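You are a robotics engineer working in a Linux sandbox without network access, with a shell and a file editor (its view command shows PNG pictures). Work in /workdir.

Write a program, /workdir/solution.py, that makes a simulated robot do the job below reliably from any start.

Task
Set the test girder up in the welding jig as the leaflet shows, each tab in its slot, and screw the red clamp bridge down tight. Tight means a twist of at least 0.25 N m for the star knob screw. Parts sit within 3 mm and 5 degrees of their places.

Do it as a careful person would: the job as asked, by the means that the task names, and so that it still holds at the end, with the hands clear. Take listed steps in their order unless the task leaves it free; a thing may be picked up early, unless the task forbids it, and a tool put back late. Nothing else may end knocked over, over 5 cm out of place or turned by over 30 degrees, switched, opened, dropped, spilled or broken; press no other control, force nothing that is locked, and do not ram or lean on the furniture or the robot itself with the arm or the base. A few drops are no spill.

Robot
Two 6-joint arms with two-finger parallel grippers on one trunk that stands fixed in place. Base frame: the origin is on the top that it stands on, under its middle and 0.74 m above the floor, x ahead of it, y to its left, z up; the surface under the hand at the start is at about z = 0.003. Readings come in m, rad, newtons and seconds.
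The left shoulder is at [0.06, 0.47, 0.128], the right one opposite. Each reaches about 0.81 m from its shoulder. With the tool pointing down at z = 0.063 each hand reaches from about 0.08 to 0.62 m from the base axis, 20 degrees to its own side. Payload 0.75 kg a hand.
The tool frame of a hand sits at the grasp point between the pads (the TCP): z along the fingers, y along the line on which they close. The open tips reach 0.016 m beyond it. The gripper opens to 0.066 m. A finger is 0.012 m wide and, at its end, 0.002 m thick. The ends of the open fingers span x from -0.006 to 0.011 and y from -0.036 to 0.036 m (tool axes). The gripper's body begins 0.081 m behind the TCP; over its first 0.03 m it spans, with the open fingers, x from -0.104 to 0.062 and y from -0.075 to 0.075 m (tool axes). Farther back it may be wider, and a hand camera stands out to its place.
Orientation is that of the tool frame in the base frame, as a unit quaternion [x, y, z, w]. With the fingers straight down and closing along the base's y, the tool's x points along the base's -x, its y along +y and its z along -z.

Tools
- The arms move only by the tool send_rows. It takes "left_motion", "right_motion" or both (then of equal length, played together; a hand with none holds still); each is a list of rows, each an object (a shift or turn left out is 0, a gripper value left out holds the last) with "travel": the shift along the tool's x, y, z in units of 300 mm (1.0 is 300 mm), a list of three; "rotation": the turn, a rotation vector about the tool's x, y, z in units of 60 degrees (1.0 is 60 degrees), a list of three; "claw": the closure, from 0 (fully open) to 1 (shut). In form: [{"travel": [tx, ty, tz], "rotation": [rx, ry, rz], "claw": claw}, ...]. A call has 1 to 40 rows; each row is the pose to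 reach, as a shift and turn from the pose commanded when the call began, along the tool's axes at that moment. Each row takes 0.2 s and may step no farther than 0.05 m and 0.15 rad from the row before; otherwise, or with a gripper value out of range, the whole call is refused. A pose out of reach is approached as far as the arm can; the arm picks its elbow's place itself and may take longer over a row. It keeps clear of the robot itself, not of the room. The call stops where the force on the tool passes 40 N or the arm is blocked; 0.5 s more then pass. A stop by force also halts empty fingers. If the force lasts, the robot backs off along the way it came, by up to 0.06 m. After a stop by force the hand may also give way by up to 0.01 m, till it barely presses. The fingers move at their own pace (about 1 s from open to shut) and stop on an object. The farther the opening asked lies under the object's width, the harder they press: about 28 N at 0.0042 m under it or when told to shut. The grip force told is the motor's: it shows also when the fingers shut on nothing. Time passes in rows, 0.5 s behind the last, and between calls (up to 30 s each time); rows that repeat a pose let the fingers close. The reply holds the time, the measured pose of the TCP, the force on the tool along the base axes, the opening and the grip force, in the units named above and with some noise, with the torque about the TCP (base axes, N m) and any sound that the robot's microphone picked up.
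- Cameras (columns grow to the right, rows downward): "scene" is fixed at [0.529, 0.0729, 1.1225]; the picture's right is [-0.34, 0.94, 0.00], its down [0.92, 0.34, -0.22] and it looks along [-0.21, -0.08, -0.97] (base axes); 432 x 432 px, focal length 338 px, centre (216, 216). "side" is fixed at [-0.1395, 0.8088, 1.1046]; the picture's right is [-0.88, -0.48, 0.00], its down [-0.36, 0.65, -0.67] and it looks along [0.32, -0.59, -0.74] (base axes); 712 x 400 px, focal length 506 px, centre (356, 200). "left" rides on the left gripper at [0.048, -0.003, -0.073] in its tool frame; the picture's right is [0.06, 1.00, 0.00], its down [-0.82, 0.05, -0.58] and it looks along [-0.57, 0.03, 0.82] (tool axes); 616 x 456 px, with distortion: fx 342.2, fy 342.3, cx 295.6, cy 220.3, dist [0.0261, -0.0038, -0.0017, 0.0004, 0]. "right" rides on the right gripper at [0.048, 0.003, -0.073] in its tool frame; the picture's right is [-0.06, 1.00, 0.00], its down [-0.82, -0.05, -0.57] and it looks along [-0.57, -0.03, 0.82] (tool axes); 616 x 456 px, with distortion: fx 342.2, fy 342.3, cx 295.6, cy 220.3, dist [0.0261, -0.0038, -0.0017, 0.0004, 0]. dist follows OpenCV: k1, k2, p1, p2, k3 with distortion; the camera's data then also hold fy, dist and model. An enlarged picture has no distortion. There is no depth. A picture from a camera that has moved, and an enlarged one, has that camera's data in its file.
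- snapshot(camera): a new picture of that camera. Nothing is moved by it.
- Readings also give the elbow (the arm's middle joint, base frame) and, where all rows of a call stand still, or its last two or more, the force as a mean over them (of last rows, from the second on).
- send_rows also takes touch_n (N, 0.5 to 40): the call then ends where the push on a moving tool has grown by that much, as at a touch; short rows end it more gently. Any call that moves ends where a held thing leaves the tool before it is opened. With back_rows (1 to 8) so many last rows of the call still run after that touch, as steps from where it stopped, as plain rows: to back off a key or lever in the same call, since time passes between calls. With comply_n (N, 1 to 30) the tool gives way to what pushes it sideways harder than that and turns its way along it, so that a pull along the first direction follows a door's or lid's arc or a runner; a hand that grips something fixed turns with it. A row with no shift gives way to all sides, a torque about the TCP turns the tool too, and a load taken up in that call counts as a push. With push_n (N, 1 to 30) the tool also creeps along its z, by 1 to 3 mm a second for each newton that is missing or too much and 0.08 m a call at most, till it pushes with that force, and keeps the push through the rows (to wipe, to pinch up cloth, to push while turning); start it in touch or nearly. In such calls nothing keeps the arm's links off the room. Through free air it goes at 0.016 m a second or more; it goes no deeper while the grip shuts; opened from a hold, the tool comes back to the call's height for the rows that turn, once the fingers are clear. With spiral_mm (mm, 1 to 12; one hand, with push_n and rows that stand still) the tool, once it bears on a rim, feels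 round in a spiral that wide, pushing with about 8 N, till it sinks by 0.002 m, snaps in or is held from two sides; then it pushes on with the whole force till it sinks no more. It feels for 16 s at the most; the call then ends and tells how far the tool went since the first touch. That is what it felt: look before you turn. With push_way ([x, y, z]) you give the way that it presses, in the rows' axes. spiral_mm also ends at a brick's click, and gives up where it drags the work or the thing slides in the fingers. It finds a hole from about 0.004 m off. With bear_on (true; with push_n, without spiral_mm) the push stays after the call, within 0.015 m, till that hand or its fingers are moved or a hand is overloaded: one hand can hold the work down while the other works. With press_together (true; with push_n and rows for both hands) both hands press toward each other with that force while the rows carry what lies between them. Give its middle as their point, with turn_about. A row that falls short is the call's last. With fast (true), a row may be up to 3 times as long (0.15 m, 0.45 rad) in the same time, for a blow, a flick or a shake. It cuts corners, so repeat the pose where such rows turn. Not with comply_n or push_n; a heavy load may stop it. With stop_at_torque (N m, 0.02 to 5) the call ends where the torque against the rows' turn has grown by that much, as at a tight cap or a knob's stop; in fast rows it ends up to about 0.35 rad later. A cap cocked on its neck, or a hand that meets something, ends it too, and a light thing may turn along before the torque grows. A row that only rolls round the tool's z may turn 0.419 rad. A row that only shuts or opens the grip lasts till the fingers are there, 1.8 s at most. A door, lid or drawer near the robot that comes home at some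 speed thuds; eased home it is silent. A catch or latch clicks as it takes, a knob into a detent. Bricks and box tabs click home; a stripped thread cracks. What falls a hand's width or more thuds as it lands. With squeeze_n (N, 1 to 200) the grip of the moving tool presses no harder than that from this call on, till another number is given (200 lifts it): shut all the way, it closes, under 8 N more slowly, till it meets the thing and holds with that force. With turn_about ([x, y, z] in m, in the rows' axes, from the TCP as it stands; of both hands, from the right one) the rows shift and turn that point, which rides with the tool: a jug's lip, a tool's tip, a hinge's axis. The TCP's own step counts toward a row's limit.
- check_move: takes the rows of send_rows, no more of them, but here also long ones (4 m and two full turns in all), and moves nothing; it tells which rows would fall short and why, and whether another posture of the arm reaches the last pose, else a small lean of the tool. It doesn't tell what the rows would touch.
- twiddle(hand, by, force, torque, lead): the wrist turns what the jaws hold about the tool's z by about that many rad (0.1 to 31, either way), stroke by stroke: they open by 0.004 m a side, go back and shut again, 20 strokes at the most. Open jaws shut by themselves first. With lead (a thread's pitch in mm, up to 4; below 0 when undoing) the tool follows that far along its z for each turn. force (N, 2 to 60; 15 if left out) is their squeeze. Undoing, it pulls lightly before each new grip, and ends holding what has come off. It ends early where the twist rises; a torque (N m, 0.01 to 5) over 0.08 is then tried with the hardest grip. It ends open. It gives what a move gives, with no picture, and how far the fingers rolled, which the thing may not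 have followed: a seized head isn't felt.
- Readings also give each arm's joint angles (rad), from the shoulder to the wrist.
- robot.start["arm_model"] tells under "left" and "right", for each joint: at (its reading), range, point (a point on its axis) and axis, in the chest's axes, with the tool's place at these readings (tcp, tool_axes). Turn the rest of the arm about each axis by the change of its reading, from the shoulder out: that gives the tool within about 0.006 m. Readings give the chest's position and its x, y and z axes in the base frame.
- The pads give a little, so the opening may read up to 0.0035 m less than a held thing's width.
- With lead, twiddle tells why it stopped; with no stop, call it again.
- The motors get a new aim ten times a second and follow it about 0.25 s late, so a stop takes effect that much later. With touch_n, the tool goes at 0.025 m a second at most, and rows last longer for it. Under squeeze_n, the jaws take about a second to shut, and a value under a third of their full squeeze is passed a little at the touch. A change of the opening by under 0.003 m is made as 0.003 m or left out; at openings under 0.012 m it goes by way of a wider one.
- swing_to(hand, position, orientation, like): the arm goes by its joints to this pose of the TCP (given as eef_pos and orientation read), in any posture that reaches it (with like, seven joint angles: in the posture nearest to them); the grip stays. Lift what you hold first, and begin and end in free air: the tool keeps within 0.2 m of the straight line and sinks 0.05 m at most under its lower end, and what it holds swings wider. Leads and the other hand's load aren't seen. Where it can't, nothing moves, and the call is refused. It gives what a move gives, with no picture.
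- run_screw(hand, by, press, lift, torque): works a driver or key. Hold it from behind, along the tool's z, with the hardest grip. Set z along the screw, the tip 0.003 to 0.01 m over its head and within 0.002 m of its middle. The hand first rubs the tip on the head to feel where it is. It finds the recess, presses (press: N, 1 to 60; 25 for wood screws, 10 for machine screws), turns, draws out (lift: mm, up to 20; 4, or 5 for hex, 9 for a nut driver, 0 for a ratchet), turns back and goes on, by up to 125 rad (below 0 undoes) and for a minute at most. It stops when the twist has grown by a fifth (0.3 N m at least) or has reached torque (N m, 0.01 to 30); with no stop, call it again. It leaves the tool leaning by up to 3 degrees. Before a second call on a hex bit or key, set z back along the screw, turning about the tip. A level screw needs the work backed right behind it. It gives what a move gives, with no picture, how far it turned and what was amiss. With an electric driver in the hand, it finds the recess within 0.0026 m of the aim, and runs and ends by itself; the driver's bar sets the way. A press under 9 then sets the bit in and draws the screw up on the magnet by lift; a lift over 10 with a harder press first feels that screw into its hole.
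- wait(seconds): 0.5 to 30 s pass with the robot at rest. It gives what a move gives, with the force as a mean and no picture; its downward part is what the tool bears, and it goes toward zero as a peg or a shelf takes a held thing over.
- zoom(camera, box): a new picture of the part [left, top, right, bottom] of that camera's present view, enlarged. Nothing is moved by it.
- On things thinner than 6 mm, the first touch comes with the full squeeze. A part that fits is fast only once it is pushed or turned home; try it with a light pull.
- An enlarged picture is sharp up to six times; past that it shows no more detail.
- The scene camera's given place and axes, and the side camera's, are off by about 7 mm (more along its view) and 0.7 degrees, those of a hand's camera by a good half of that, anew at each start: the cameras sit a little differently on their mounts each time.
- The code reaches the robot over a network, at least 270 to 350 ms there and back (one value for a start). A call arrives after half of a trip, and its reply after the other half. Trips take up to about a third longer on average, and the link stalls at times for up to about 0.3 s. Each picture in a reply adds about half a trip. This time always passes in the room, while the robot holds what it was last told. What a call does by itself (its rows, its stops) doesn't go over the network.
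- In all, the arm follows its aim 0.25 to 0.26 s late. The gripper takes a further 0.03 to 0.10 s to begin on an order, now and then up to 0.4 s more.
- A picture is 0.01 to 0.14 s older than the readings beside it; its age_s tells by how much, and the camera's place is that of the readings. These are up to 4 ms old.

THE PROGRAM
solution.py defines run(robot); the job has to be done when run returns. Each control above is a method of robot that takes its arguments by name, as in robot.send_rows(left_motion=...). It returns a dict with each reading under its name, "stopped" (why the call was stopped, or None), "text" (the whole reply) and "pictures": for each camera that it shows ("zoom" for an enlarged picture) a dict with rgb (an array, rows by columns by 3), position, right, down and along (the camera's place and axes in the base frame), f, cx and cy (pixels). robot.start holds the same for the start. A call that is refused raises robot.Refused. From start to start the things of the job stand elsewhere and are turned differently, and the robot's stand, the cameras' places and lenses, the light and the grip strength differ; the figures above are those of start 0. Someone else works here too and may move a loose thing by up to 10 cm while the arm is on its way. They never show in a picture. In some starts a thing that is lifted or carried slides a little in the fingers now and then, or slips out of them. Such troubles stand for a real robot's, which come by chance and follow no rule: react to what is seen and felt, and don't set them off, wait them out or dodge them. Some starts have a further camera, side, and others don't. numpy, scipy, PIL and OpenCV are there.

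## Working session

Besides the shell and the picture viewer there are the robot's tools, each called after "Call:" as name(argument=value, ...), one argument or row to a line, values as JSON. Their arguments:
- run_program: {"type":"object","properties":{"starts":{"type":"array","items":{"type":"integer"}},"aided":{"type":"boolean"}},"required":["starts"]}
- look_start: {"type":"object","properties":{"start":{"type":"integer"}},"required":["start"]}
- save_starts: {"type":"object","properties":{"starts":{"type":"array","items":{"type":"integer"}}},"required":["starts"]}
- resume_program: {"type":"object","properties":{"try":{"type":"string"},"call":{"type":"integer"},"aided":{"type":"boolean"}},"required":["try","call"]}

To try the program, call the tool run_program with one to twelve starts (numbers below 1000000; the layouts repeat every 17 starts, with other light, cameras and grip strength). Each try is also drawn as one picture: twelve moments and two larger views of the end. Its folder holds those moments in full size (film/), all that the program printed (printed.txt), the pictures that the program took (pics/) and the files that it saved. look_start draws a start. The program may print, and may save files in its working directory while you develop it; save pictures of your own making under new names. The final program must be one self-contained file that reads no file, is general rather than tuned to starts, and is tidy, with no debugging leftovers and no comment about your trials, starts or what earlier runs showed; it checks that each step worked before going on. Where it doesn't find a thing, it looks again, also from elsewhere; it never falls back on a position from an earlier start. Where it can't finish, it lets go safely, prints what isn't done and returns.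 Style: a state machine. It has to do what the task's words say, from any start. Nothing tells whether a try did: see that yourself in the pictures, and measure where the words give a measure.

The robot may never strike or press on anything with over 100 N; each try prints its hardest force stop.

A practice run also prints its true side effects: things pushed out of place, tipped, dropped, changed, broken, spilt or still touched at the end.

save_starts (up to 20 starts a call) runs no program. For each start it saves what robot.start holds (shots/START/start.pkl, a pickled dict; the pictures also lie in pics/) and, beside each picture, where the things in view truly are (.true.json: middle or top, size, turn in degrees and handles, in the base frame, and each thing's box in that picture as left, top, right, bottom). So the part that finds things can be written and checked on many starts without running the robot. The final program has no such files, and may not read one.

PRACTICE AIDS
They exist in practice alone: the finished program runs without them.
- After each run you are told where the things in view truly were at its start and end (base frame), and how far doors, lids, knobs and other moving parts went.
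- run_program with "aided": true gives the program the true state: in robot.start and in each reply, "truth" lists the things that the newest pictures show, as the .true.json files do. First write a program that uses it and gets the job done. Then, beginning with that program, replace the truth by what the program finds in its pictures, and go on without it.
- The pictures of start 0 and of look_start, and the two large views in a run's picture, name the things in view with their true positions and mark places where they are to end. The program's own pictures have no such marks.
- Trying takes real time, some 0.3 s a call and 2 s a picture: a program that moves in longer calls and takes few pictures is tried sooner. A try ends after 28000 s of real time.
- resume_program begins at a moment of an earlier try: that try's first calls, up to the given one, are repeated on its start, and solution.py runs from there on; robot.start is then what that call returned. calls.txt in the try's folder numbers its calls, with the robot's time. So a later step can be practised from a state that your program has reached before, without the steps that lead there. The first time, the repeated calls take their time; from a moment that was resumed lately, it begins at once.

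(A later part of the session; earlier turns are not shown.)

```bash
cd /workdir; cat src/h_crew.py
```

```text
from g_plan import *  # dev

# ---------------------------------------------------------------- both arms in the room

CEILING = Body(boxes(((-300, 900), (-900, 900), (0, 130)), grain=400), np.eye(4))


class Crew:
    """Gets the arms about and looks at things."""

    def __init__(self, robot):
        self.robot = robot
        self.arms = [Arm(robot, hand) for hand in HANDS]
        self.world = World([arm.foot for arm in self.arms])
        self.scene = None

    def other(self, arm):
        return self.arms[arm is self.arms[0]]

    def obstacles(self, arm):
        return self.world.bodies(arm.load) + self.other(arm).bodies()

    def travel(self, arm, q):
        """Bring an arm to joint readings; the other one goes to rest if it is in the way."""
        if np.abs(arm.q - q).max() < 0.02:
            return
        other = self.other(arm)
        keep = (25 if min(len(a.sightings) for a in self.arms) > 3 else 55) * MM
        path = route(arm, q, self.obstacles(arm), keep)
        if not path and not other.load and q is not arm.rest:
            self.travel(other, other.rest)
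        path = path or route(arm, q, self.obstacles(arm), keep) or route(arm, q, self.obstacles(arm), keep / 2)
        if not path:
            raise Trouble(f"there is no free way for the {arm.hand} arm")
        arm.untrim()
        arm.follow(path, 0.03 if arm.load else 0.04)

    def make_way(self, arm, joints):
        """Send the other arm to rest if it is near any of these postures."""
        other = self.other(arm)
        if clearance(other, other.q, [body for q in joints for body in arm.bodies(q)], 45 * MM) < 45 * MM:
            self.travel(other, other.rest)

    def scene_view(self):
        """A sharp view of the whole table from the fixed camera, with the arms out of the way."""
        for arm in self.arms:
            self.travel(arm, arm.rest)
        whole = self.robot.snapshot(camera="scene")["pictures"]["scene"]
        view, tiles = View(whole), []
        half = min(view.width, view.height) // 6
        for x, y in itertools.product((0.1, 0.45), (-0.55, -0.2, 0.15, 0.5)):
            centre = np.clip(view.project(np.array([x, y, 0.0])), half, (view.width - half, view.height - half))
            box = [int(v) for v in np.r_[centre - half, centre + half]]
            tiles.append(self.robot.zoom(camera="scene", box=box)["pictures"]["zoom"])
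        self.scene = self.from_afar(mosaic(whole, tiles, 3))
        return self.scene

    def from_afar(self, view):
        view.cov = spread((7, 7, 12), 0.7, view.pose[:3, :3])
        view.blind = [body for arm in self.arms for body in arm.bodies()]
        return view

    def overviews(self):
        """Views of the whole table, from one camera after another."""
        yield self.scene_view()
        yield self.scene_view()
        if "side" in self.robot.start["pictures"]:
            yield self.from_afar(View(self.robot.snapshot(camera="side")["pictures"]["side"]))
        for arm in self.arms:
            q = arm.solve(pose((0.3, arm.side * 0.2, 0.38), rot(Y * 150 * DEG)))
            if q is not None:
                self.travel(arm, q)
                yield arm.look()

    def sight(self, arm, target, size=None):
        """A hand's view, with its pose and the arm's model corrected by the fixture nearest to the target."""
        view = arm.look(target if size else None, size)
        view.blind += self.other(arm).bodies()
        world, below = self.world, [np.r_[target[:2], 5 * MM]]
        fixtures = sorted(world.fixtures, key=lambda body: body.shape.distance(apply(inv(body.pose), below), 1))
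        if np.trace(view.cov[:3, :3]) > (8 * MM) ** 2:
            fixtures = fixtures[:1]
            self.place_by_rings(view)
        for fixture in fixtures:
            if world.anchor(view, fixture):
                if not arm.load:
                    arm.learn(view, view.cov + spread(0.8, 0.2) * (fixture is not world.jig))
                arm.trim(view)
                break
        if arm.load:
            arm.load.pose = view.pose @ inv(arm.eye) @ arm.hold
        return view

    def place_by_rings(self, view):
        jig = self.world.jig
        pairs = ring_pairs(view, jig.pose)
        if pairs:
            fit = fit_points(view, apply(jig.pose, pairs[0]), pairs[1], view.eye, view.cov)
            view.pose, view.cov = fit.unmoved(view.pose), 4 * fit.cov + spread(1, 0.3)

    def look_at(self, arm, subject, merit, distances, elevations, obstacles=(), stay=True):
        """Bring a hand's camera to the best place from which it sees the subject; returns whether there is one."""
        options = outlooks(arm, subject.middle, distances, elevations) + [arm.q] * stay
        q = vantage(arm, options, merit, subject, self.obstacles(arm) + list(obstacles), 35 * MM)
        if q is not None:
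            self.travel(arm, q)
            if arm.width < OPEN - 4 * MM:
                arm.spread_fingers(OPEN)
        return q is not None

    def nearest_arms(self, point):
        return sorted(self.arms, key=lambda arm: norm(point - arm.chain.shoulder))

    def examine(self, part, pick=None):
        """Find a part again from near by, if possible near the stance that picks it; returns whether it is there."""
        arms = [pick.arm, self.other(pick.arm)] if pick else self.nearest_arms(part.spot)
        faces, eyes = unit(1 / part.shape.half), []

        def merit(q):
            eye = arm.camera(q)[:3, 3]
            broadside = min(1.0, np.abs(unit(eye - part.spot) @ part.pose[:3, :3]) @ faces / 0.5)
            effort = 0.7 * norm((q - near) * LEVERS) + 0.3 * abs(q[5] - near[5]) + 0.5 * abs(q[3])
            return broadside ** 2 * math.exp(-effort) * all(norm(eye - other) > 0.12 for other in eyes)

        for arm in np.repeat(arms, 2):
            near = pick.q if pick and arm is pick.arm else arm.q
            if len(eyes) < 2 and self.look_at(arm, part, merit, (0.24, 0.3), (40, 55, 70)):
                view = self.sight(arm, part.spot)
                if self.world.review(view, part):
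                    return True
                eyes.append(view.eye)
        self.world.parts.remove(part)
        return False

    def watch(self, arm, subject, postures):
        """Bring the other hand's camera to where it sees the subject from the side on which the fingers close."""
        observer, closing = self.other(arm), arm.tool(postures[0])[:3, 1]
        own = unit(subject.middle - arm.camera(postures[0])[:3, 3])

        def merit(q):
            ray = subject.middle - observer.camera(q)[:3, 3]
            aspect = 0.3 * norm(np.cross(own, unit(ray))) ** 2 + (closing @ unit(ray)) ** 2
            effort = 0.25 * norm((q - observer.q) * LEVERS) + 0.1 * abs(q[3]) + 0.15 * (q is not observer.q)
            return aspect / max(norm(ray), 0.26) * math.exp(-effort)

        self.look_at(observer, subject, merit, (0.26, 0.33, 0.42), (25, 38, 52),
                     [body for q in postures for body in arm.bodies(q)])

    def sweep(self, kinds, hint):
        """Search the table with the hands' cameras until no part of these kinds is missing, the likely places first."""
        world = self.world
        cells = np.array(list(itertools.product(np.arange(0, 0.66, 0.05), np.arange(-0.7, 0.71, 0.05), [35 * MM])))
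        weight = 1.0 + 4 * ~self.scene.sees(cells, world.bodies())
        for fixture in world.fixtures:
            weight += 3 * fixture.hides(self.scene.eye, cells * (1, 1, 0))
        for body in world.stand + [world.leaflet] * bool(world.leaflet):
            weight *= ~body.hides(body.middle + Z, cells * (1, 1, 0.3))
        if hint is not None:
            weight *= 1 + 50 * np.exp(-np.linalg.norm((cells - hint)[:, :2], axis=1) / 0.08)
        apart = np.linalg.norm(cells[:, None] - cells, axis=2)
        while weight.any() and any(map(world.missing, kinds)):
            cell = (np.exp(-(apart / 0.09) ** 2) @ weight * (weight > 0)).argmax()
            for arm in self.nearest_arms(cells[cell]):
                if self.look_at(arm, Body(DISC.shape, pose(cells[cell])),
                                lambda q: math.exp(-0.5 * norm((q - arm.q) * LEVERS) - 0.5 * abs(q[3])),
                                (0.3, 0.36), (50, 70), stay=False):
                    view = self.sight(arm, cells[cell])
                    world.find_missing(view, cells[cell], 0.22)
                    weight[view.sees(cells, world.bodies()) & (apart[cell] < 0.17)] = 0
                    break
            weight[apart[cell] < 0.06] = 0

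    def calibrate(self, arm):
        """Learn an arm's faults from views of the jig, each taken where its camera's pose is least known."""
        for width in (12 * MM, 36 * MM, OPEN):
            arm.spread_fingers(width)
            arm.learn_fingers(arm.look())
        jig, views = self.world.jig, []
        options = outlooks(arm, jig.place, (0.27, 0.36), (45, 65, 85), (0, 60, 120, 180, 240, 300))
        options = [q for q in options if room(arm.bodies(q)[:3], [CEILING], 30 * MM) >= 30 * MM]
        noise = np.linalg.inv(spread(1, 0.3))

        def merit(q):
            if not arm.sightings:
                return math.exp(-abs(q[3]) - 0.2 * abs(q[5])) * arm.camera(q)[2, 3]
            return np.linalg.slogdet(np.eye(6) + arm.doubt(q) @ noise)[1] * math.exp(-0.1 * norm((q - arm.q) * LEVERS))

        for _ in range(12):
            q = vantage(arm, options, merit, jig, self.obstacles(arm), 60 * MM)
            if q is None or len(arm.sightings) >= 6:
                break
            options = [option for option in options if np.abs(option - q).max() > 0.25]
            self.travel(arm, q)
            known = len(arm.sightings)
            view = self.sight(arm, jig.place)
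            views += [view] * (len(arm.sightings) > known)
        if len(views) < 4:
            raise Trouble(f"the {arm.hand} camera does not make out the jig")
        return views
```

```bash
cd /workdir; cat src/i_job.py; cat dev/sol.sh dev/lg.sh
```

```text
from h_crew import *  # dev

# ---------------------------------------------------------------- the job

PATIENCE = 18


class Job(Crew):
    """The state machine: each state is a method that returns the next one."""

    def __init__(self, robot):
        super().__init__(robot)
        self.planner = Planner(self.world, self.arms)
        self.move = self.twin = self.lost_at = None
        self.gates, self.tight = [], []
        self.tries = self.progress = self.setbacks = 0
        self.ready = False

    def run(self, state):
        while state:
            try:
                state = state()
            except (Trouble, self.robot.Refused) as trouble:
                print(f"Trouble: {trouble}")
                state = self.recover if self.patient() else self.give_up

    def patient(self):
        """Count one more attempt; returns whether the job has moved on lately."""
        done = sum(bool(part.seat) for part in self.world.parts) + len(self.tight)
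        self.setbacks = 0 if done > self.progress else self.setbacks + 1
        self.progress = max(self.progress, done)
        return self.setbacks < PATIENCE

    # -- getting to know the place

    def wake(self):
        for arm in self.arms:
            arm.sync()
        return self.survey

    def survey(self):
        world = self.world
        for view in self.overviews():
            if not world.jig:
                world.find_jig(view)
            if world.jig and world.anchor(view, world.jig):
                world.find_fixtures(view)
                world.find_missing(view)
                if world.rack and world.block and world.leaflet:
                    break
        if not world.jig or not world.rack:
            raise Trouble("the jig or the rack is not to be seen")
        return self.learn_arms

    def learn_arms(self):
        world, views = self.world, []
        for arm in self.arms:
            views += self.calibrate(arm)
            self.travel(arm, arm.rest)
        for fixture in world.fixtures[1:]:
            fit = align(views, [fixture], world.bodies(fixture), fixture.middle, spread((2, 2, 0.05), (0, 0, 0.5)))
            if fit.support > 0.2:
                for body in [fixture] + [p for p in world.parts if p.distance(fixture, 3 * MM) < 3 * MM]:
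                    body.pose = fit.moved(body.pose)
        self.ready = True
        for view in views[::3]:
            world.find_missing(view, world.jig.place, 0.22)
        self.sweep(NEEDED, None)
        return self.choose

    def search(self):
        """Look again for the parts that the next step needs."""
        world, kind = self.world, self.world.open_seats()[0].kind
        for part in [part for part in world.parts if part.kind is kind and not part.seat]:
            self.examine(part)
        if world.missing(kind) and self.lost_at is None:
            view = self.scene_view()
            world.anchor(view, world.jig)
            world.find_missing(view)
        self.sweep([kind], self.lost_at)
        self.lost_at = None
        return self.choose

    # -- one part

    def choose(self):
        seats = self.world.open_seats()
        if not self.patient():
            return self.give_up
        for part in self.world.parts:
            self.move = part.leans and self.planner.again(part, part.seat)
            if self.move:
                return self.grasp
        if not seats:
            return self.tighten
        known = any(part.kind is seats[0].kind and not part.seat for part in self.world.parts)
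        self.move = self.planner.next_move(seats) if known and self.lost_at is None else None
        return self.inspect if self.move else self.search

    def inspect(self):
        """Look at the part and its neighbours from near by, and plan the move again."""
        part, seat = self.move.part, self.move.seat
        self.make_way(self.move.pick.arm, [self.move.pick.q])
        was_seated, part.seat = part.seat, None
        if not self.examine(part, self.move.pick) or (not was_seated and self.world.claim(part)):
            return self.choose
        self.move = self.planner.again(part, seat)
        return self.grasp if self.move else self.choose

    def hover(self):
        """Bring the open hand before the part, and look at it from there."""
        part, pick = self.move.part, self.move.pick
        arm = pick.arm
        self.make_way(arm, [pick.q])
        self.travel(arm, arm.joints_for(pick.tool @ pose(-Z * pick.back)))
        arm.spread_fingers(pick.opening)
        return self.sight(arm, part.spot)

    def straddle(self):
        """Bring the open fingers to both sides of the part; returns the tool's pose that was aimed at."""
        part, pick = self.move.part, self.move.pick
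        arm, tool = pick.arm, part.pose @ pick.local
        way, play = tool[:3, 2], (pick.opening - pick.grip.width) / 2
        arm.poise(shifted(tool, -way * 20 * MM), way, [PINCH], play / 4)
        short = arm.advance(tool, way, 0)
        if short > 1.5 * MM and arm.advance(tool, way, min(short, 5 * MM), 1.5) > 4 * MM:
            raise Trouble(f"the fingers do not get down to the {part.name}")
        return tool

    def grasp(self):
        part, pick = self.move.part, self.move.pick
        arm, view = pick.arm, self.hover()
        if part.seat:
            self.world.check_seated([view], part.kind)
            if not part.leans:
                return self.choose
        elif self.world.follow(view, part, part.near(part.cov + part.loose(1.2, 1.5)), part.near(part.loose(5, 6), 5)) is False:
            raise Trouble(f"the {part.name} is no longer where it was")
        tool = self.straddle()
        arm.spread_fingers(0)
        if not self.holds(arm):
            raise Trouble(f"the fingers did not close on the {part.name}")
        off = apply(inv(arm.tool()), apply(tool, PINCH)) - PINCH
        if part.seat:
            arm.take(part, inv(arm.tool()) @ part.pose)
            return self.straighten
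        arm.take(part, pose(off * (1, 0, 1)) @ inv(pick.grip.tool))
        arm.reach(shifted(arm.tool(), Z * pick.rise), 5 * MM)
        return self.carry

    def straighten(self):
        """Stand a plate up that has tipped in its slot."""
        part, arm = self.move.part, self.move.pick.arm
        arm.reach(slid_to(part.seat.pose, part.pose) @ inv(arm.hold), 1.2 * MM, 2 * MM)
        part.seat = None
        return self.release

    def holds(self, arm):
        width = self.move.pick.grip.width
        return 0.7 * width - 1.5 * MM < arm.width < width + 6 * MM

    def gauge(self, arm, gate=None):
        """Measure how a part lies in the fingers, and its guide in the jig; at a gate the other hand looks too."""
        part, world = arm.load, self.world
        if not self.holds(arm):
            raise Trouble(f"the {part.name} has left the fingers")
        views = self.views(arm, bool(gate))
        adrift = views[0].doubt_at(part.spot)
        if gate and np.trace(adrift[:3, :3]) > (1.2 * MM) ** 2:
            # The hand's own camera has no fixture in sight: it tells the hold, and the other one where the hand is.
            world.check_seated(views[1:], gate.guide)
            world.track(views[:1], part, *arm.slides())
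            held = part.pose
            seen = world.track(views[1:], part, part.near(part.cov + adrift), part.near(4 * (part.cov + adrift), 5))
            arm.base = part.pose @ inv(held) @ arm.base
        else:
            world.check_seated(views, gate and gate.guide)
            seen = world.track(views, part, *arm.slides())
        if gate and seen is False:
            raise Trouble(f"the {part.name} is not where it should be in the fingers")
        arm.hold = inv(arm.tool()) @ part.pose

    def views(self, arm, watched):
        """The hand's own view of the moving part and, if it is watched, the other's view of it and of its seat."""
        part = self.move.part
        views = [self.sight(arm, part.spot)]
        if watched:
            corners = np.vstack([apply(at, part.shape.hull) for at in (part.pose, self.move.seat.pose)])
            size = max(0.17, 0.04 + norm(np.ptp(corners, axis=0)))
            views.append(self.sight(self.other(arm), (corners.min(0) + corners.max(0)) / 2, size))
        return views

    def goal(self, gate=None, height=None):
        """The pose of the moving part in its seat, or at a gate, or at a height in line with a gate."""
        seat = self.move.seat
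        at = self.world.guided(seat, gate and gate.guide) @ self.twin
        if gate:
            at = shifted(at, seat.pose[:3, :3] @ np.r_[gate.shift[:2], gate.shift[2] if height is None else height])
        return at

    def carry(self):
        """See how the part lies in the fingers, and bring it over its seat with the other hand looking on."""
        move = self.move
        arm = move.pick.arm
        self.gauge(arm)
        found = self.planner.held(arm, move.pick.grip, [move.seat])
        if not found:
            raise Trouble(f"the {move.part.name} can't be set as it is held")
        return self.bring(*found)

    def bring(self, place, seat):
        move, arm = self.move, place.arm
        move.place, move.seat = place, seat
        self.twin, self.gates, self.tries = inv(seat.pose) @ place.tool @ arm.hold, list(seat.gates), 0
        aside = seat.pose[:3, :3] @ (seat.gates[0].shift * (1, 1, 0)) if seat.gates else np.zeros(3)
        postures = [place.q, arm.joints_for(place.tool @ pose(-Z * place.back)),
                    arm.joints_for(shifted(place.tool, aside + Z * (place.rise + 5 * MM)))]
        self.make_way(arm, postures)
        self.travel(arm, postures[-1])
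        if not seat.gates:
            return self.set_down
        self.watch(arm, Body(arm.load.shape, self.goal(seat.gates[-1])), postures)
        self.gauge(arm, seat.gates[0])
        return self.line_up

    def line_up(self):
        """Bring the part to its next gate, as the cameras measure it."""
        arm, gate = self.move.pick.arm, self.gates[0]
        toes = Body(arm.load.shape, self.goal(gate)).toes
        for _ in range(3):
            arm.poise(self.goal(gate) @ inv(arm.hold), -Z, apply(arm.hold, toes), gate.play)
            self.gauge(arm, gate)
            across, along = arm.miss(self.goal(gate) @ inv(arm.hold), -Z, apply(arm.hold, toes))
            if across < 1.4 * gate.play and abs(along) < 3.5 * MM:
                break
        if norm(gate.shift[:2]) > 2 * MM:
            self.gates.pop(0)
            return self.line_up
        return self.insert

    def insert(self):
        """Lower the part from its gate to the next one or into its seat, and feel for the way in if it stays up."""
        part, arm, gate = self.move.part, self.move.pick.arm, self.gates[0]
        last = len(self.gates) == 1
        goal = self.goal(gate, 0 if last else self.gates[1].shift[2] + 12 * MM)
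        if arm.advance(goal @ inv(arm.hold), -Z, 3 * MM) > 2.5 * MM and self.tries:
            arm.press(7, spiral_mm=2.5)
        self.gauge(arm, gate)
        toes = Body(part.shape, goal).toes
        heights = (apply(part.pose, toes) - apply(goal, toes))[:, 2]
        if (heights.mean() < 2.3 * MM and heights.max() < 4.5 * MM) or (not last and heights.max() < 50 * MM):
            self.gates.pop(0)
            return self.release if last else self.line_up
        self.tries += 1
        arm.reach(shifted(arm.tool(), Z * max(gate.shift[2] - heights.min(), 4 * MM)), 4 * MM, 0.004)
        self.gauge(arm, gate)
        if self.tries == 4 or not self.planner.held(arm, self.move.pick.grip, [self.move.seat]):
            raise Trouble(f"the {part.name} does not go into its seat")
        return self.line_up

    def set_down(self):
        """Stand the part on a level top."""
        arm = self.move.pick.arm
        arm.poise(shifted(self.goal(), Z * 12 * MM) @ inv(arm.hold), -Z, [PINCH], 4 * MM)
        arm.advance(self.goal() @ inv(arm.hold), -Z, 5 * MM)
        return self.release

    def release(self):
        place = self.move.place
        arm = place.arm
        arm.relax()
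        arm.take(None, None)
        arm.spread_fingers(max(place.opening, 14 * MM))
        arm.reach(arm.tool() @ pose(-Z * place.back), 10 * MM)
        return self.verify

    def verify(self):
        """See whether the part has stayed where it was put."""
        move, world = self.move, self.world
        part, arm = move.part, move.pick.arm
        views = self.views(arm, bool(move.seat.gates))
        world.check_seated(views, *UPRIGHT_PLATES * (part.kind in UPRIGHT_PLATES))
        guesses = [part.near(part.loose(2, 3), 3)]
        if move.seat in world.open_seats():
            guesses += part.stands(slid_to(move.seat.pose, part.twin_near(move.seat.pose)))
        seen = world.track(views, part, *guesses)
        if not seen and not self.examine(part):
            self.lost_at = part.spot
        elif move.seat in world.open_seats() and not world.claim(part):
            part.failures.append((arm, move.pick.grip))
        self.move = None
        return self.choose

    # -- the screws

    def tighten(self):
        """Bring a hand straight over a screw that is not tight yet."""
        slack = [part for part in self.world.seated(SCREW) if part not in self.tight]
        if not slack:
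            return self.finish
        part = slack[0]
        site = self.planner.site(part, holds=[(arm, KNOB) for arm in self.arms])
        self.move = cheapest_move(part, site, site)
        if not self.move:
            raise Trouble(f"no hand gets over the {part.name}")
        self.move.seat, pick = part.seat, self.move.pick
        self.watch(pick.arm, part, [pick.q, pick.arm.joints_for(pick.tool @ pose(-Z * pick.back))])
        self.hover()
        self.straddle()
        return self.turn

    def turn(self):
        part, pick = self.move.part, self.move.pick
        arm = pick.arm
        for _ in range(4):
            reply = arm.twist(20, 0.45)
            self.world.track(self.views(arm, True), part, part.near(part.loose((0.7, 0.7, 4), 1)))
            if "no stop" not in reply["text"] and part.place[2] < JIG_TOP + 87 * MM:
                break
        self.tight.append(part)
        arm.reach(arm.tool() @ pose(-Z * pick.back), 10 * MM)
        arm.sync()
        self.move = None
        return self.choose

    # -- endings and mishaps

    def recover(self):
        """Get the hand clear after a trouble, and set down what it still holds."""
        if not self.ready:
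            return self.survey
        if not self.move:
            return self.choose
        part, pick = self.move.part, self.move.pick
        arm = pick.arm
        part.failures.append((arm, pick.grip))
        arm.read(self.robot.wait(seconds=1))
        if arm.load and self.holds(arm):
            return self.put_back
        if arm.load:
            self.world.parts.remove(part)
            self.lost_at = part.spot
            arm.take(None, None)
        self.move = None
        if clearance(arm, arm.q, self.obstacles(arm), 15 * MM) < 15 * MM:
            arm.spread_fingers(max(arm.width, pick.opening))
            arm.reach(arm.tool() @ pose(-Z * pick.back), 10 * MM)
        return self.choose

    def put_back(self):
        """Lift the held part clear and take it to a berth, from where it can be picked up anew."""
        part, pick = self.move.part, self.move.pick
        arm = pick.arm
        for _ in range(6):
            if clearance(arm, arm.q, self.obstacles(arm), 10 * MM) < 10 * MM:
                arm.reach(shifted(arm.tool(), Z * 20 * MM), 8 * MM)
        berths = [berth for berth in self.world.berths(part, part.place, 0) if berth.on is not self.world.jig]
        found = self.planner.held(arm, pick.grip, berths)
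        return self.bring(*found) if found else self.give_up

    def give_up(self):
        """Lower and let go of anything that is held."""
        for arm in self.arms:
            with contextlib.suppress(Trouble, self.robot.Refused):
                if arm.load:
                    arm.press(3)
                    arm.take(None, None)
                    arm.spread_fingers(arm.width + 12 * MM)
                    arm.reach(arm.tool() @ pose(-Z * 50 * MM), 10 * MM)
        return self.finish

    def finish(self):
        for arm in self.arms:
            with contextlib.suppress(Trouble, self.robot.Refused):
                self.travel(arm, arm.rest)
        undone = [f"{count - len(self.world.seated(kind))} x {kind.name} not set" for kind, count in NEEDED.items()
                  if len(self.world.seated(kind)) < count]
        undone += [f"{2 - len(self.tight)} x {SCREW.name} not tight"] * (len(self.tight) < 2)
        print("Not done: " + "; ".join(undone) if undone else "The girder is set up and clamped.")


def run(robot):
    job = Job(robot)
    job.run(job.wake)
#!/bin/bash
# sol.sh [ck-file|-] [stop-expr] [state]
ck=None; [ -n "$1" ] && [ "$1" != "-" ] && ck="'/workdir/runs/$1'"
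st=None; [ -n "$3" ] && st="'$3'"
cat > /workdir/solution.py <<F
import sys; sys.path.insert(0,'/workdir/dev'); import tracer
def run(robot): tracer.go(robot, ck=$ck, stop=lambda job,name: ${2:-job.setbacks>6}, state=$st)
F
#!/bin/bash
# lg.sh run from to [exclude-regex]
awk -v a=$2 -v b=$3 '$1>=a && $1<=b' /workdir/runs/$1/log.txt | grep -v "None stops so far\|${4:-anchor}" | sed -E 's/^ *([0-9]+) +[0-9]+ +/\1 /; s/  +/ /g; s/\[ /[/g' | cut -c1-${W:-150}
```

```bash
cd /workdir; cat dev/tracer.py; cat dev/show.py; cat dev/starfit.py; cat dev/util.py
```

```text
"""Logging and checkpoints for practice runs."""
import sys,os,pickle,time,traceback,io
os.environ['OMP_NUM_THREADS']=os.environ['OPENBLAS_NUM_THREADS']='1'
sys.path[:0]=['/workdir/src','/workdir/dev']
import numpy as np, cv2
cv2.setNumThreads(1)
import a_geom,b_shape,c_models,d_vision,e_arm,f_world,g_plan,h_crew,i_job
from i_job import *
MODS=[a_geom,b_shape,c_models,d_vision,e_arm,f_world,g_plan,h_crew,i_job]
np.set_printoptions(precision=2,suppress=True,linewidth=200)
LOG=None; T0=time.time(); JOB=None; BOT=None
def log(*a):
    if LOG: print('%4d %5.0f'%(BOT.n,time.time()-T0),*a,file=LOG,flush=True)
class Bot:
    def __init__(s,r,n=0): s.r=r; s.n=n; s.start=r.start; s.Refused=r.Refused; s.last=None; s.t=0
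    def __getattr__(s,name):
        f=getattr(s.r,name)
        def call(**kw):
            r=f(**kw); s.n+=1
            if 'time' in r: s.last=r
            note_truth(r)
            odd={k:v for k,v in kw.items() if not k.endswith('motion') and k not in('camera','box')}
            txt=[l for l in r['text'].split('\n') if l and not any(l.startswith(p) for p in('time','left_','right_','chest','picture','Picture','left joints allow','right joints allow')) and 'joints allow' not in l]
            if name not in('snapshot','zoom') and (odd or r.get('stopped') or txt): log('   call',name,{k:np.round(v,2).tolist() if not isinstance(v,str) else v for k,v in odd.items()},r.get('stopped'),' | '.join(txt)[:700])
            return r
        return call
def registry():
    reg={}
    for k,v in vars(i_job).items():
        if isinstance(v,Shape): reg[k]=v
        if isinstance(v,Kind):
            reg[k]=v; reg[k+'.shape']=v.shape
            for i,g in enumerate(v.grips): reg['%s.%d'%(k,i)]=g
    for k,v in FINGERS.items(): reg['finger%d'%k]=v
    return reg
REG=registry(); IDS={id(v):k for k,v in REG.items()}
class Pk(pickle.Pickler):
    def persistent_id(s,o):
        if isinstance(o,Bot): return 'bot'
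        if isinstance(o,np.ndarray) and o.ndim==3 and o.size>1e5: return 'img'
        return IDS.get(id(o))
class Un(pickle.Unpickler):
    def persistent_load(s,k): return BOT if k=='bot' else None if k=='img' else REG.get(k)
def load(f): return Un(open(f,'rb')).load()
def mm(v): return np.round(np.asarray(v)*1000,1)
def step(g): return '%s %s°'%(mm(g[:3]),np.round(np.degrees(g[3:]),1))
def patch(cls,name):
    def deco(f):
        old=getattr(cls,name); setattr(cls,name,lambda s,*a,**k:f(old,s,*a,**k))
    return deco
FITS=[]
_align=d_vision.align
def align2(*a):
    f=_align(*a); FITS.append(f); del FITS[:-6]; return f
for m in MODS[3:]: m.align=align2
def keep(tag,view,bodies,others,extra=None):
    if os.path.isdir('fit'):
        Pk(open('fit/%04d_%s.pkl'%(getattr(view,'n',BOT.n),tag),'wb')).dump(dict(view=view,bodies=bodies,others=others,extra=extra))
@patch(Arm,'look')
def _(old,s,*a,**k):
    v=old(s,*a,**k); v.n=BOT.n; v.hand=s.hand; return v
@patch(World,'anchor')
def _(old,s,view,fixture):
    p,cov=view.pose,view.cov; r=old(s,view,fixture); f=FITS[-1]
    if r or f.extent: log('   anchor',getattr(view,'hand','scene'),fixture.name,'OK' if r else 'FAIL','s%.2f a%d st%.1f'%(f.support,f.amount,f.strain),step(gap(p,view.pose)))
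    B=[fixture]+[p for p in s.parts if p.seat and fixture is s.jig]
    if r or f.extent: keep('anchor',view,B,s.bodies(*B),(p,cov))
    return r
@patch(World,'track')
def _(old,s,views,part,*guesses):
    p=part.pose; del FITS[:]; r=old(s,views,part,*guesses); F=FITS[-len(guesses):]
    k=int(np.argmax([f.merit-g[2] for f,g in zip(F,guesses)])); f=F[k]
    log('   track','+'.join(getattr(v,'hand','scene')[0] for v in views),part.name,r,'g%d'%k,'m'+'/'.join('%.0f'%f.merit for f in F),'s%.2f a%d st%.1f'%(f.support,f.amount,f.strain),step(gap(p,part.pose)) if r else '','at',mm(part.spot),true_error(s,part))
    for v in views: keep('track_'+part.name.split()[-1]+('_seated' if part.seat else ''),v,[part],s.bodies(part),(p,guesses))
    return r
TRUTH={}
WORDS={'stop disc':'disc','brass stud':'stud','web':'web plate'}
def true_error(w,part):
    if not TRUTH or not w.jig: return ''
    def centre(p):
        return p.middle
    pairs=[]
    for p in w.parts:
        if p.seat and p.kind is DISC:
            c=[np.array(t['centre']) for t in TRUTH.get('discs',[])]
            if c:
                t=min(c,key=lambda t:norm(t-p.middle))
                if norm(t-p.middle)<0.02: pairs.append((apply(p.seat.pose,p.shape.middle),t))
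    if len(pairs)<3: return ''
    a,b=np.array(pairs).transpose(1,0,2); za,zb=(a-a.mean(0))[:,:2]@(1,1j),(b-b.mean(0))[:,:2]@(1,1j)
    R=rot(Z*np.angle(np.vdot(za,zb))); est=R@(part.middle-a.mean(0))+b.mean(0)
    c=[t for t in TRUTH.get('now',[]) if WORDS.get(part.name,part.name) in t['name']]
    if not c: return ''
    t=min(c,key=lambda t:norm(np.array(t['centre'])-est))
    return 'ERR %s tilt %s/%.0f'%(mm((est-t['centre'])@w.jig.pose[:3,:3]),t['tilt'],np.degrees(min(angle(part.pose[:3,2],Z),angle(part.pose[:3,2],-Z))))
def note_truth(r):
    T=r.get('truth')
    if not T or not r.get('pictures'): return
    T=T if isinstance(T,list) else T.get('things',[])
    now={(t['name'],tuple(np.round(t['centre'],2))):t for t in T}
    TRUTH['now']=list(T)+[t for t in TRUTH.get('prev',[]) if not any(u['name']==t['name'] and norm(np.array(u['centre'])-t['centre'])<0.015 for u in T)]
    TRUTH['prev']=list(T)
    D=[t for t in T if 'disc' in t['name']]
    TRUTH['discs']=D+[t for t in TRUTH.get('discs',[]) if not any(norm(np.array(u['centre'])-t['centre'])<0.02 for u in D)]
@patch(World,'find')
def _(old,s,view,kind,*a,**k):
    keep('find_'+kind.name.split()[-1],view,[],s.bodies(),(kind,a,k,s)); t=time.process_time(); r=old(s,view,kind,*a,**k)
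    log('   find',kind.name,'%.1fs'%(time.process_time()-t),*['%.2f%s t%d'%(p.merit,mm(p.spot).round(),np.degrees(angle(p.pose[:3,2],Z))) for p in r]); return r
@patch(Arm,'learn_fingers')
def _(old,s,view):
    e=s.eye; r=old(s,view); f=FITS[-1]; log('   fingers',s.hand,r,'s%.2f a%d'%(f.support,f.amount),step(gap(s.mount,s.eye))); return r
@patch(Arm,'follow')
def _(old,s,way,*a,**k):
    old(s,way,*a,**k); log('   follow',s.hand,len(way),'miss',step(gap(s.tool(way[-1]),s.tool())),'at',mm(s.tool()[:3,3]).round(),'w%.1f'%(s.width*1000),'F',np.round(BOT.last[s.hand+'_ft_force']))
@patch(Arm,'spread_fingers')
def _(old,s,w,*a,**k):
    t=s.tool(); old(s,w,*a,**k); log('   claw',s.hand,'%.1f -> %.1f'%(w*1000,s.width*1000),'moved',step(gap(t,s.tool())))
@patch(Job,'gauge')
def _(old,s,arm,gate=None):
    h=arm.hold; r=old(s,arm,gate); p=arm.load
    if gate is not None:
        G=s.goal(gate,0); toes=Body(p.shape,G).toes; d=(apply(p.pose,toes)-apply(G,toes))@s.world.jig.pose[:3,:3]
        log('  GAUGE toes',mm(d.mean(0)),'turn',np.round(np.degrees(gap(G,p.pose)[3:])@s.world.jig.pose[:3,:3],1),'hold',step(gap(h,arm.hold)))
    else: log('  HOLD',step(gap(h,arm.hold)))
    return r
@patch(Arm,'advance')
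def _(old,s,tool,way,*a):
    n=BOT.n; r=old(s,tool,way,*a); log('   advance',s.hand,BOT.n-n,'short %.1f'%(r*1000),'miss',step(gap(tool,s.tool())),'w%.1f'%(s.width*1000),'F',np.round(BOT.last[s.hand+'_ft_force'])); return r
@patch(Arm,'learn_friction')
def _(old,s,before,moved):
    print(s.hand,s.load.name.replace(' ','_') if s.load else '-',*np.round(np.r_[s.q,s.command-s.q,s.heading,moved],4),file=open('lead.txt','a')); old(s,before,moved)
def describe(job):
    m=job.move
    if not m: return ''
    lean=lambda s:np.degrees(angle(s.tool[:3,2],-Z))
    return '%s %s %s -> %s %s lean %d/%d cost %.1f'%(m.pick.arm.hand,m.part.name,mm(m.part.spot).round(),m.seat.on.name if m.seat.on else 'table',mm(m.seat.local[:3,3]).round(),lean(m.pick),lean(m.place),m.cost)
STATES=[n for n in('survey learn_arms choose search inspect grasp straighten carry line_up insert set_down release verify tighten turn recover put_back review_all finish give_up').split() if hasattr(Job,n)]
STOP=[None]
def hook(name):
    @patch(Job,name)
    def _(old,s):
        Pk(open('ck/%04d_%s.pkl'%(BOT.n,name),'wb')).dump((s,name,BOT.n))
        log('==',name,describe(s) if name in('inspect','grasp') else '')
        if STOP[0] and STOP[0](s,name): log('STOP'); return None
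        t=time.process_time(); m=s.move
        try: r=old(s)
        except Trouble as e: log('!! TROUBLE',e); raise
        if name=='verify' and m: log('  VERIFY',m.part.name,'LEANS' if m.part.leans else 'seated' if m.part.seat else 'not seated',step(gap(m.seat.pose,m.part.twin_near(m.seat.pose))))
        if time.process_time()-t>8: log('   cpu %.0f s'%(time.process_time()-t))
        return r
for n in STATES: hook(n)
RESTEP=True
def restep(job):
    new=leaflet_steps(job.world.jig) if job.world.jig else []
    for a,b in zip(sum(job.world.steps,[]),sum(new,[])): a.gates,a.local=b.gates,b.local
def begin(robot,ck=None):
    global LOG,BOT,T0
    T0=time.time(); LOG=open('log.txt','w'); BOT=Bot(robot)
    for d in('ck','fit'): os.makedirs(d,exist_ok=True)
    if ck is None: job=Job(BOT); return job,job.wake
    job,name,BOT.n=load(ck); job.planner.__class__=Planner
    for p in job.world.parts: p.shape=p.kind.shape
    if RESTEP: restep(job)
    for a in job.arms: a.read(robot.start) if 'time' in robot.start else None
    for a in job.arms:
        if not hasattr(a,'friction'): a.friction=FRICTION.copy(); a.sync()
    for b,sh in((job.world.rack,RACK),(job.world.block,BLOCK)):
        if b: b.shape=sh
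    return job,getattr(job,name)
def go(robot,ck=None,stop=None,state=None):
    job,first=begin(robot,ck); STOP[0]=stop
    try: job.run(getattr(job,state) if state else first)
    except Exception: log(traceback.format_exc()); print(traceback.format_exc()[-400:])
    print('calls',BOT.n,'real %d s cpu %d s'%(time.time()-T0,time.process_time()),'seated',sum(bool(p.seat) for p in job.world.parts))
    return job
"""show.py run out cols size item...   item = call[:raw]; draws the last fit of that call, cropped round the part"""
import sys,glob,os; sys.path[:0]=['/workdir/dev']
import tracer; from tracer import *
from util import draw,mont,filepic
def picfile(run,n):
    calls=[int(l.split()[0]) for l in open(f'/workdir/runs/{run}/calls.txt') if l.split()[-1] in('snapshot','zoom')]
    fs=sorted([f for f in glob.glob(f'/workdir/runs/{run}/pics/*.png') if not os.path.basename(f).startswith('000')],key=lambda f:int(os.path.basename(f).split('_')[0]))
    return fs[calls.index(n)-len(calls)]
def view_of(run,f):
    d=load(f); v=d['view']; n=int(os.path.basename(f)[:4])
    p=filepic(picfile(run,n)); w=View(p); v.rgb,v.smooth,v.grain=w.rgb,w.smooth,w.grain
    return d,v
def crop(run,item,size,half=None):
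    n,*opt=item.split(':'); tag=[o for o in opt if o not in('raw','all','full')]
    fs=sorted(glob.glob(f'/workdir/runs/{run}/fit/{int(n):04d}_{tag[0] if tag else "track"}*.pkl'),key=lambda f:('seated' not in f,os.path.getmtime(f))) or glob.glob(f'/workdir/runs/{run}/fit/{int(n):04d}_*.pkl')
    d,v=view_of(run,fs[-1]); B=d['bodies']; sc=3
    v.rgb0=v.rgb; g=np.clip(v.rgb/255,0,1)**0.65*255; v.rgb=g
    if 'raw' in opt or not B: im=cv2.resize(g[:,:,::-1].astype(np.uint8),None,fx=sc,fy=sc,interpolation=cv2.INTER_CUBIC)
    elif 'all' in opt: im=draw(v,[b for b in B+d['others'] if len(b.shape.samples)],[],sc)
    else: im=draw(v,B,d['others'],sc)
    if B and 'full' not in opt:
        px=v.project(apply(B[0].pose,B[0].shape.hull))*sc; px=np.clip(px,0,(im.shape[1],im.shape[0])); c=(px.min(0)+px.max(0))/2; h=min(np.ptp(px,axis=0).max()*0.62+20,im.shape[0]/2)
        c=np.clip(c,h,(im.shape[1]-h,im.shape[0]-h)); im=im[int(c[1]-h):int(c[1]+h),int(c[0]-h):int(c[0]+h)]
    return cv2.resize(im,(size,size*im.shape[0]//im.shape[1]),interpolation=cv2.INTER_AREA)
if __name__=='__main__':
    run,cols,size=sys.argv[1],int(sys.argv[2]),int(sys.argv[3]); items=sys.argv[4:]
    mont([crop(run,i,size) for i in items],'/tmp/s.png',cols,None,items)
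from show import *
from util import bundle
P=dict(rv=17.2,rs=19.6,ws=2.0,rt=20.0,z0=12.,z1=13.5,z2=25.5,z3=28.,c0=18.,c3=17.6,hub=10.,sh=4.75,L=96.,tip=1.)
def screw(P):
    g=type('g',(),P); s=Shape(BLACK,2)
    s.lathe([(g.sh-g.tip,-g.L),(g.sh,-g.L+g.tip),(g.sh,0)],paint=PLAIN,weight=0.8)
    s.lathe([(g.hub,0),(g.hub,g.z0)])
    for k in range(7):
        pts=[]
        for z,cap in((g.z0,g.c0),(g.z1,99),(g.z2,99),(g.z3,g.c3)):
            for r,a in((g.rv,math.pi/7),(g.rs,g.ws/g.rs)):
                for sg in(-1,1): pts.append(rot(Z*(2*math.pi*k/7+sg*a))@(min(r,cap),0,z))
            if cap==99: pts.append(rot(Z*(2*math.pi*k/7))@(g.rt,0,z))
        s.block(pts+[(0,0,g.z0),(0,0,g.z3)])
    s.fuse()
    s.planes=np.vstack(s.solids); s.samples=np.vstack(s.samples); s.starts=np.cumsum([0]+[len(x) for x in s.solids[:-1]]); s.hull=np.vstack(s.corners)
    s.middle=(s.hull.min(0)+s.hull.max(0))/2; s.half=np.ptp(s.hull,axis=0)/2; s.radius=np.linalg.norm(s.hull-s.middle,axis=1).max()
    return s
V=[]
S=screw(P)
for run,ns in(('017_start58',(745,748,752,755,764,785)),('018_start58',(747,750,754,757,761,764))):
    for n in ns:
        f=sorted(glob.glob(f'/workdir/runs/{run}/fit/{n:04d}_track_screw.pkl'))[-1]; d,v=view_of(run,f); b=d['bodies'][0]
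        best=None
        for sp in range(0,51,10):
            p=b.pose@pose(turn=tipped(Z,sp)); c=apply(p,(0,0,.02))
            fit=align([v],[Body(S,p)],[],c,spread(3,3)+np.outer(*[np.r_[0,0,0,p[:3,2]*0.1]]*2))
            if not best or fit.merit>best[0].merit: best=fit,fit.moved(p)
        print(run,n,'%.2f %.0f'%(best[0].support,best[0].amount),mm(apply(best[1],(0,0,.02))),np.degrees(np.arctan2(best[1][2,1],best[1][2,0])).round()%(360/7))
        T=inv(best[1]); v.pose=T@v.pose
        for x in v.blind: x.pose=T@x.pose
        v.parts=[]; V.append(v)
pickle.dump(V,open('/tmp/starV.pkl','wb'))
import sys,pickle,glob,json; sys.path[:0]=['/workdir/src','/workdir/dev']
from d_vision import *
from mont import mont
np.set_printoptions(precision=2,suppress=True,linewidth=170)
def draw(view,bodies,others=(),scale=2,colour=(0,255,0),im=None,box=None):
    if im is None: im=cv2.resize(np.clip(view.rgb[:,:,::-1],0,255).astype(np.uint8),None,fx=scale,fy=scale,interpolation=cv2.INTER_CUBIC)
    e=Edges([view],bodies,others)
    if len(e.points):
        e.search(3); b,_=e.match(np.zeros(len(e.points)),1.2)
        for p,q in zip(e.pixels,b):
            c=tuple(int(round(x*16)) for x in (p+0.5)*scale-0.5)
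            cv2.circle(im,c,14,colour if q>0.35 else (255,0,255),-1,cv2.LINE_AA,4)
    return im
def rectify(view,T,xs,ys,res=8):
    gx,gy=np.meshgrid(np.arange(xs[0],xs[1],1/res),np.arange(ys[0],ys[1],1/res))
    px=view.project(apply(T,np.stack([gx,gy,0*gx],-1)*MM)).astype(np.float32)
    return cv2.remap(view.rgb,px[...,0],px[...,1],cv2.INTER_CUBIC)
def snaps(run):
    return [(tag,h,r0,r['pictures'][h if tag=='snap' else 'zoom']) for tag,h,r0,r in pickle.load(open(f'/workdir/runs/{run}/log.pkl','rb')) if tag in('snap','zoom')]
from scipy.spatial import cKDTree
def bundle(build,P,free,views,rounds=4,cov=None,reach=(5,4,3,3,3,3,3,3),quiet=False,others=()):
    """build(P)->list of bodies; refines P[free] and the views' poses."""
    cov=spread(5,2) if cov is None else cov
    for it in range(rounds):
        B=build(P); Bs=[build({**P,k:P[k]+0.01}) for k in free]
        H=np.eye(len(free))/4.0; g=np.zeros(len(free)); keep=[]
        for v in views:
            e=Edges([v],B+getattr(v,"parts",[]),others)
            if len(e.points)<10: continue
            e.search(reach[it]); borne,target=e.match(np.zeros(len(e.points)),reach[it]/2.5)
            A=np.zeros((len(e.points),len(free)))
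            for j,B2 in enumerate(Bs):
                pts=np.vstack([apply(b.pose,b.shape.outline(apply(inv(b.pose),v.eye))[:,:3]) for b in B2])
                d,i=cKDTree(pts).query(e.points); A[:,j]=np.where(d<1e-4,((pts[i]-e.points)*e.pull).sum(1)/0.01,0)
            piv=e.points.mean(0); S=e.slopes(piv); w=e.weight*borne/0.5
            Hc=np.linalg.inv(repivot(cov,v.eye,piv) )+S.T@(S*w[:,None]); Hci=np.linalg.inv(Hc); Hx=S.T@(A*w[:,None]); gc=S.T@(w*target)
            H+=A.T@(A*w[:,None])-Hx.T@Hci@Hx; g+=A.T@(w*target)-Hx.T@Hci@gc
            keep.append((v,piv,Hci,Hx,gc,(e.weight@borne)/e.weight.sum()))
        dp=np.linalg.solve(H,g) if free else g
        for k,d in zip(free,dp): P[k]+=d
        for v,piv,Hci,Hx,gc,_ in keep:
            v.pose=inv(nudged(np.eye(4),Hci@(gc-Hx@dp),piv))@v.pose
    sd=np.sqrt(np.diag(np.linalg.inv(H))) if free else []
    if not quiet: print(' '.join('%s=%.2f(%.2f)'%(k,P[k],s) for k,s in zip(free,sd))); print('support',np.array([k[-1] for k in keep]))
    return P
def grid(im,xs,ys,res,step=10):
    im=np.clip(im[:,:,::-1],0,255).astype(np.uint8).copy()
    for x in range(int(np.ceil(xs[0]/step))*step,int(xs[1]),step):
        u=int((x-xs[0])*res); cv2.line(im,(u,0),(u,8),(0,0,255),1)
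        if x%(2*step)==0: cv2.putText(im,str(x),(u-10,20),0,0.35,(0,0,255),1)
        for y in range(int(np.ceil(ys[0]/step))*step,int(ys[1]),step): cv2.circle(im,(u,int((y-ys[0])*res)),1,(0,0,255),-1)
    for y in range(int(np.ceil(ys[0]/step))*step,int(ys[1]),step):
        if y%(2*step)==0: cv2.putText(im,str(y),(0,int((y-ys[0])*res)+4),0,0.35,(0,0,255),1)
    return im
def filepic(f):
    p=json.load(open(f[:-4]+'.json')); p['rgb']=cv2.imread(f)[:,:,::-1]; return p
def fingers0(view,T,w):
    out=[]
    for sg in(1,-1):
        s=Shape(); s.solid([(x,sg*(w*500+y),16) for x in(-7,7) for y in(-1,3)]+[(x,sg*(w*500+y),-30) for x in(-14,14) for y in(0,32)]+[(x,sg*(w*500+y),-75) for x in(-22,22) for y in(0,40)])
        out.append(Body(s.done(),view.pose@inv(view.given)@T))
    return out
def grav(c,q):
    T,p,a=c.frames(q); out=np.zeros(6)
    for m,pt,n in((0.8,(p[1]+p[2])/2,2),(0.7,(p[2]+p[3])/2,3),(0.9,p[4]+T[:3,2]*0.09,6)):
        out[:n]+=(np.cross(pt-p[:n],-Z*9.8*m)*a[:n]).sum(1)
    return out
_d=pickle.load(open('/workdir/shots/3/start.pkl','rb'))
C3={h:Chain(_d['arm_model'][h],np.array(_d['chest position'])) for h in HANDS}
def view3(h,r,p):
    """start 3 picture with the offline calibration"""
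    x=pickle.load(open('/workdir/dev/kin3.pkl','rb')); v=View(p); c=C3[h]; T=read_pose(r,h); q=c.inverse(T); M=inv(T)@v.given
    o=x[4+26*(h=='right'):][:26]
    T=nudged(c.forward(q+o[:6]*DEG+o[12:18]*grav(c,q)*DEG),np.r_[o[18:21]*MM,o[21:23]*DEG,0],c.shoulder)
    v.tool=T; v.mount=nudged(M,np.r_[o[6:9]*MM,o[9:12]*DEG]); v.pose=T@v.mount; v.w=r[h+'_gripper_width']
    v.blind=[]
    for b in fingers0(v,np.eye(4),v.w): v.blind.append(Body(b.shape,T))
    return v
```

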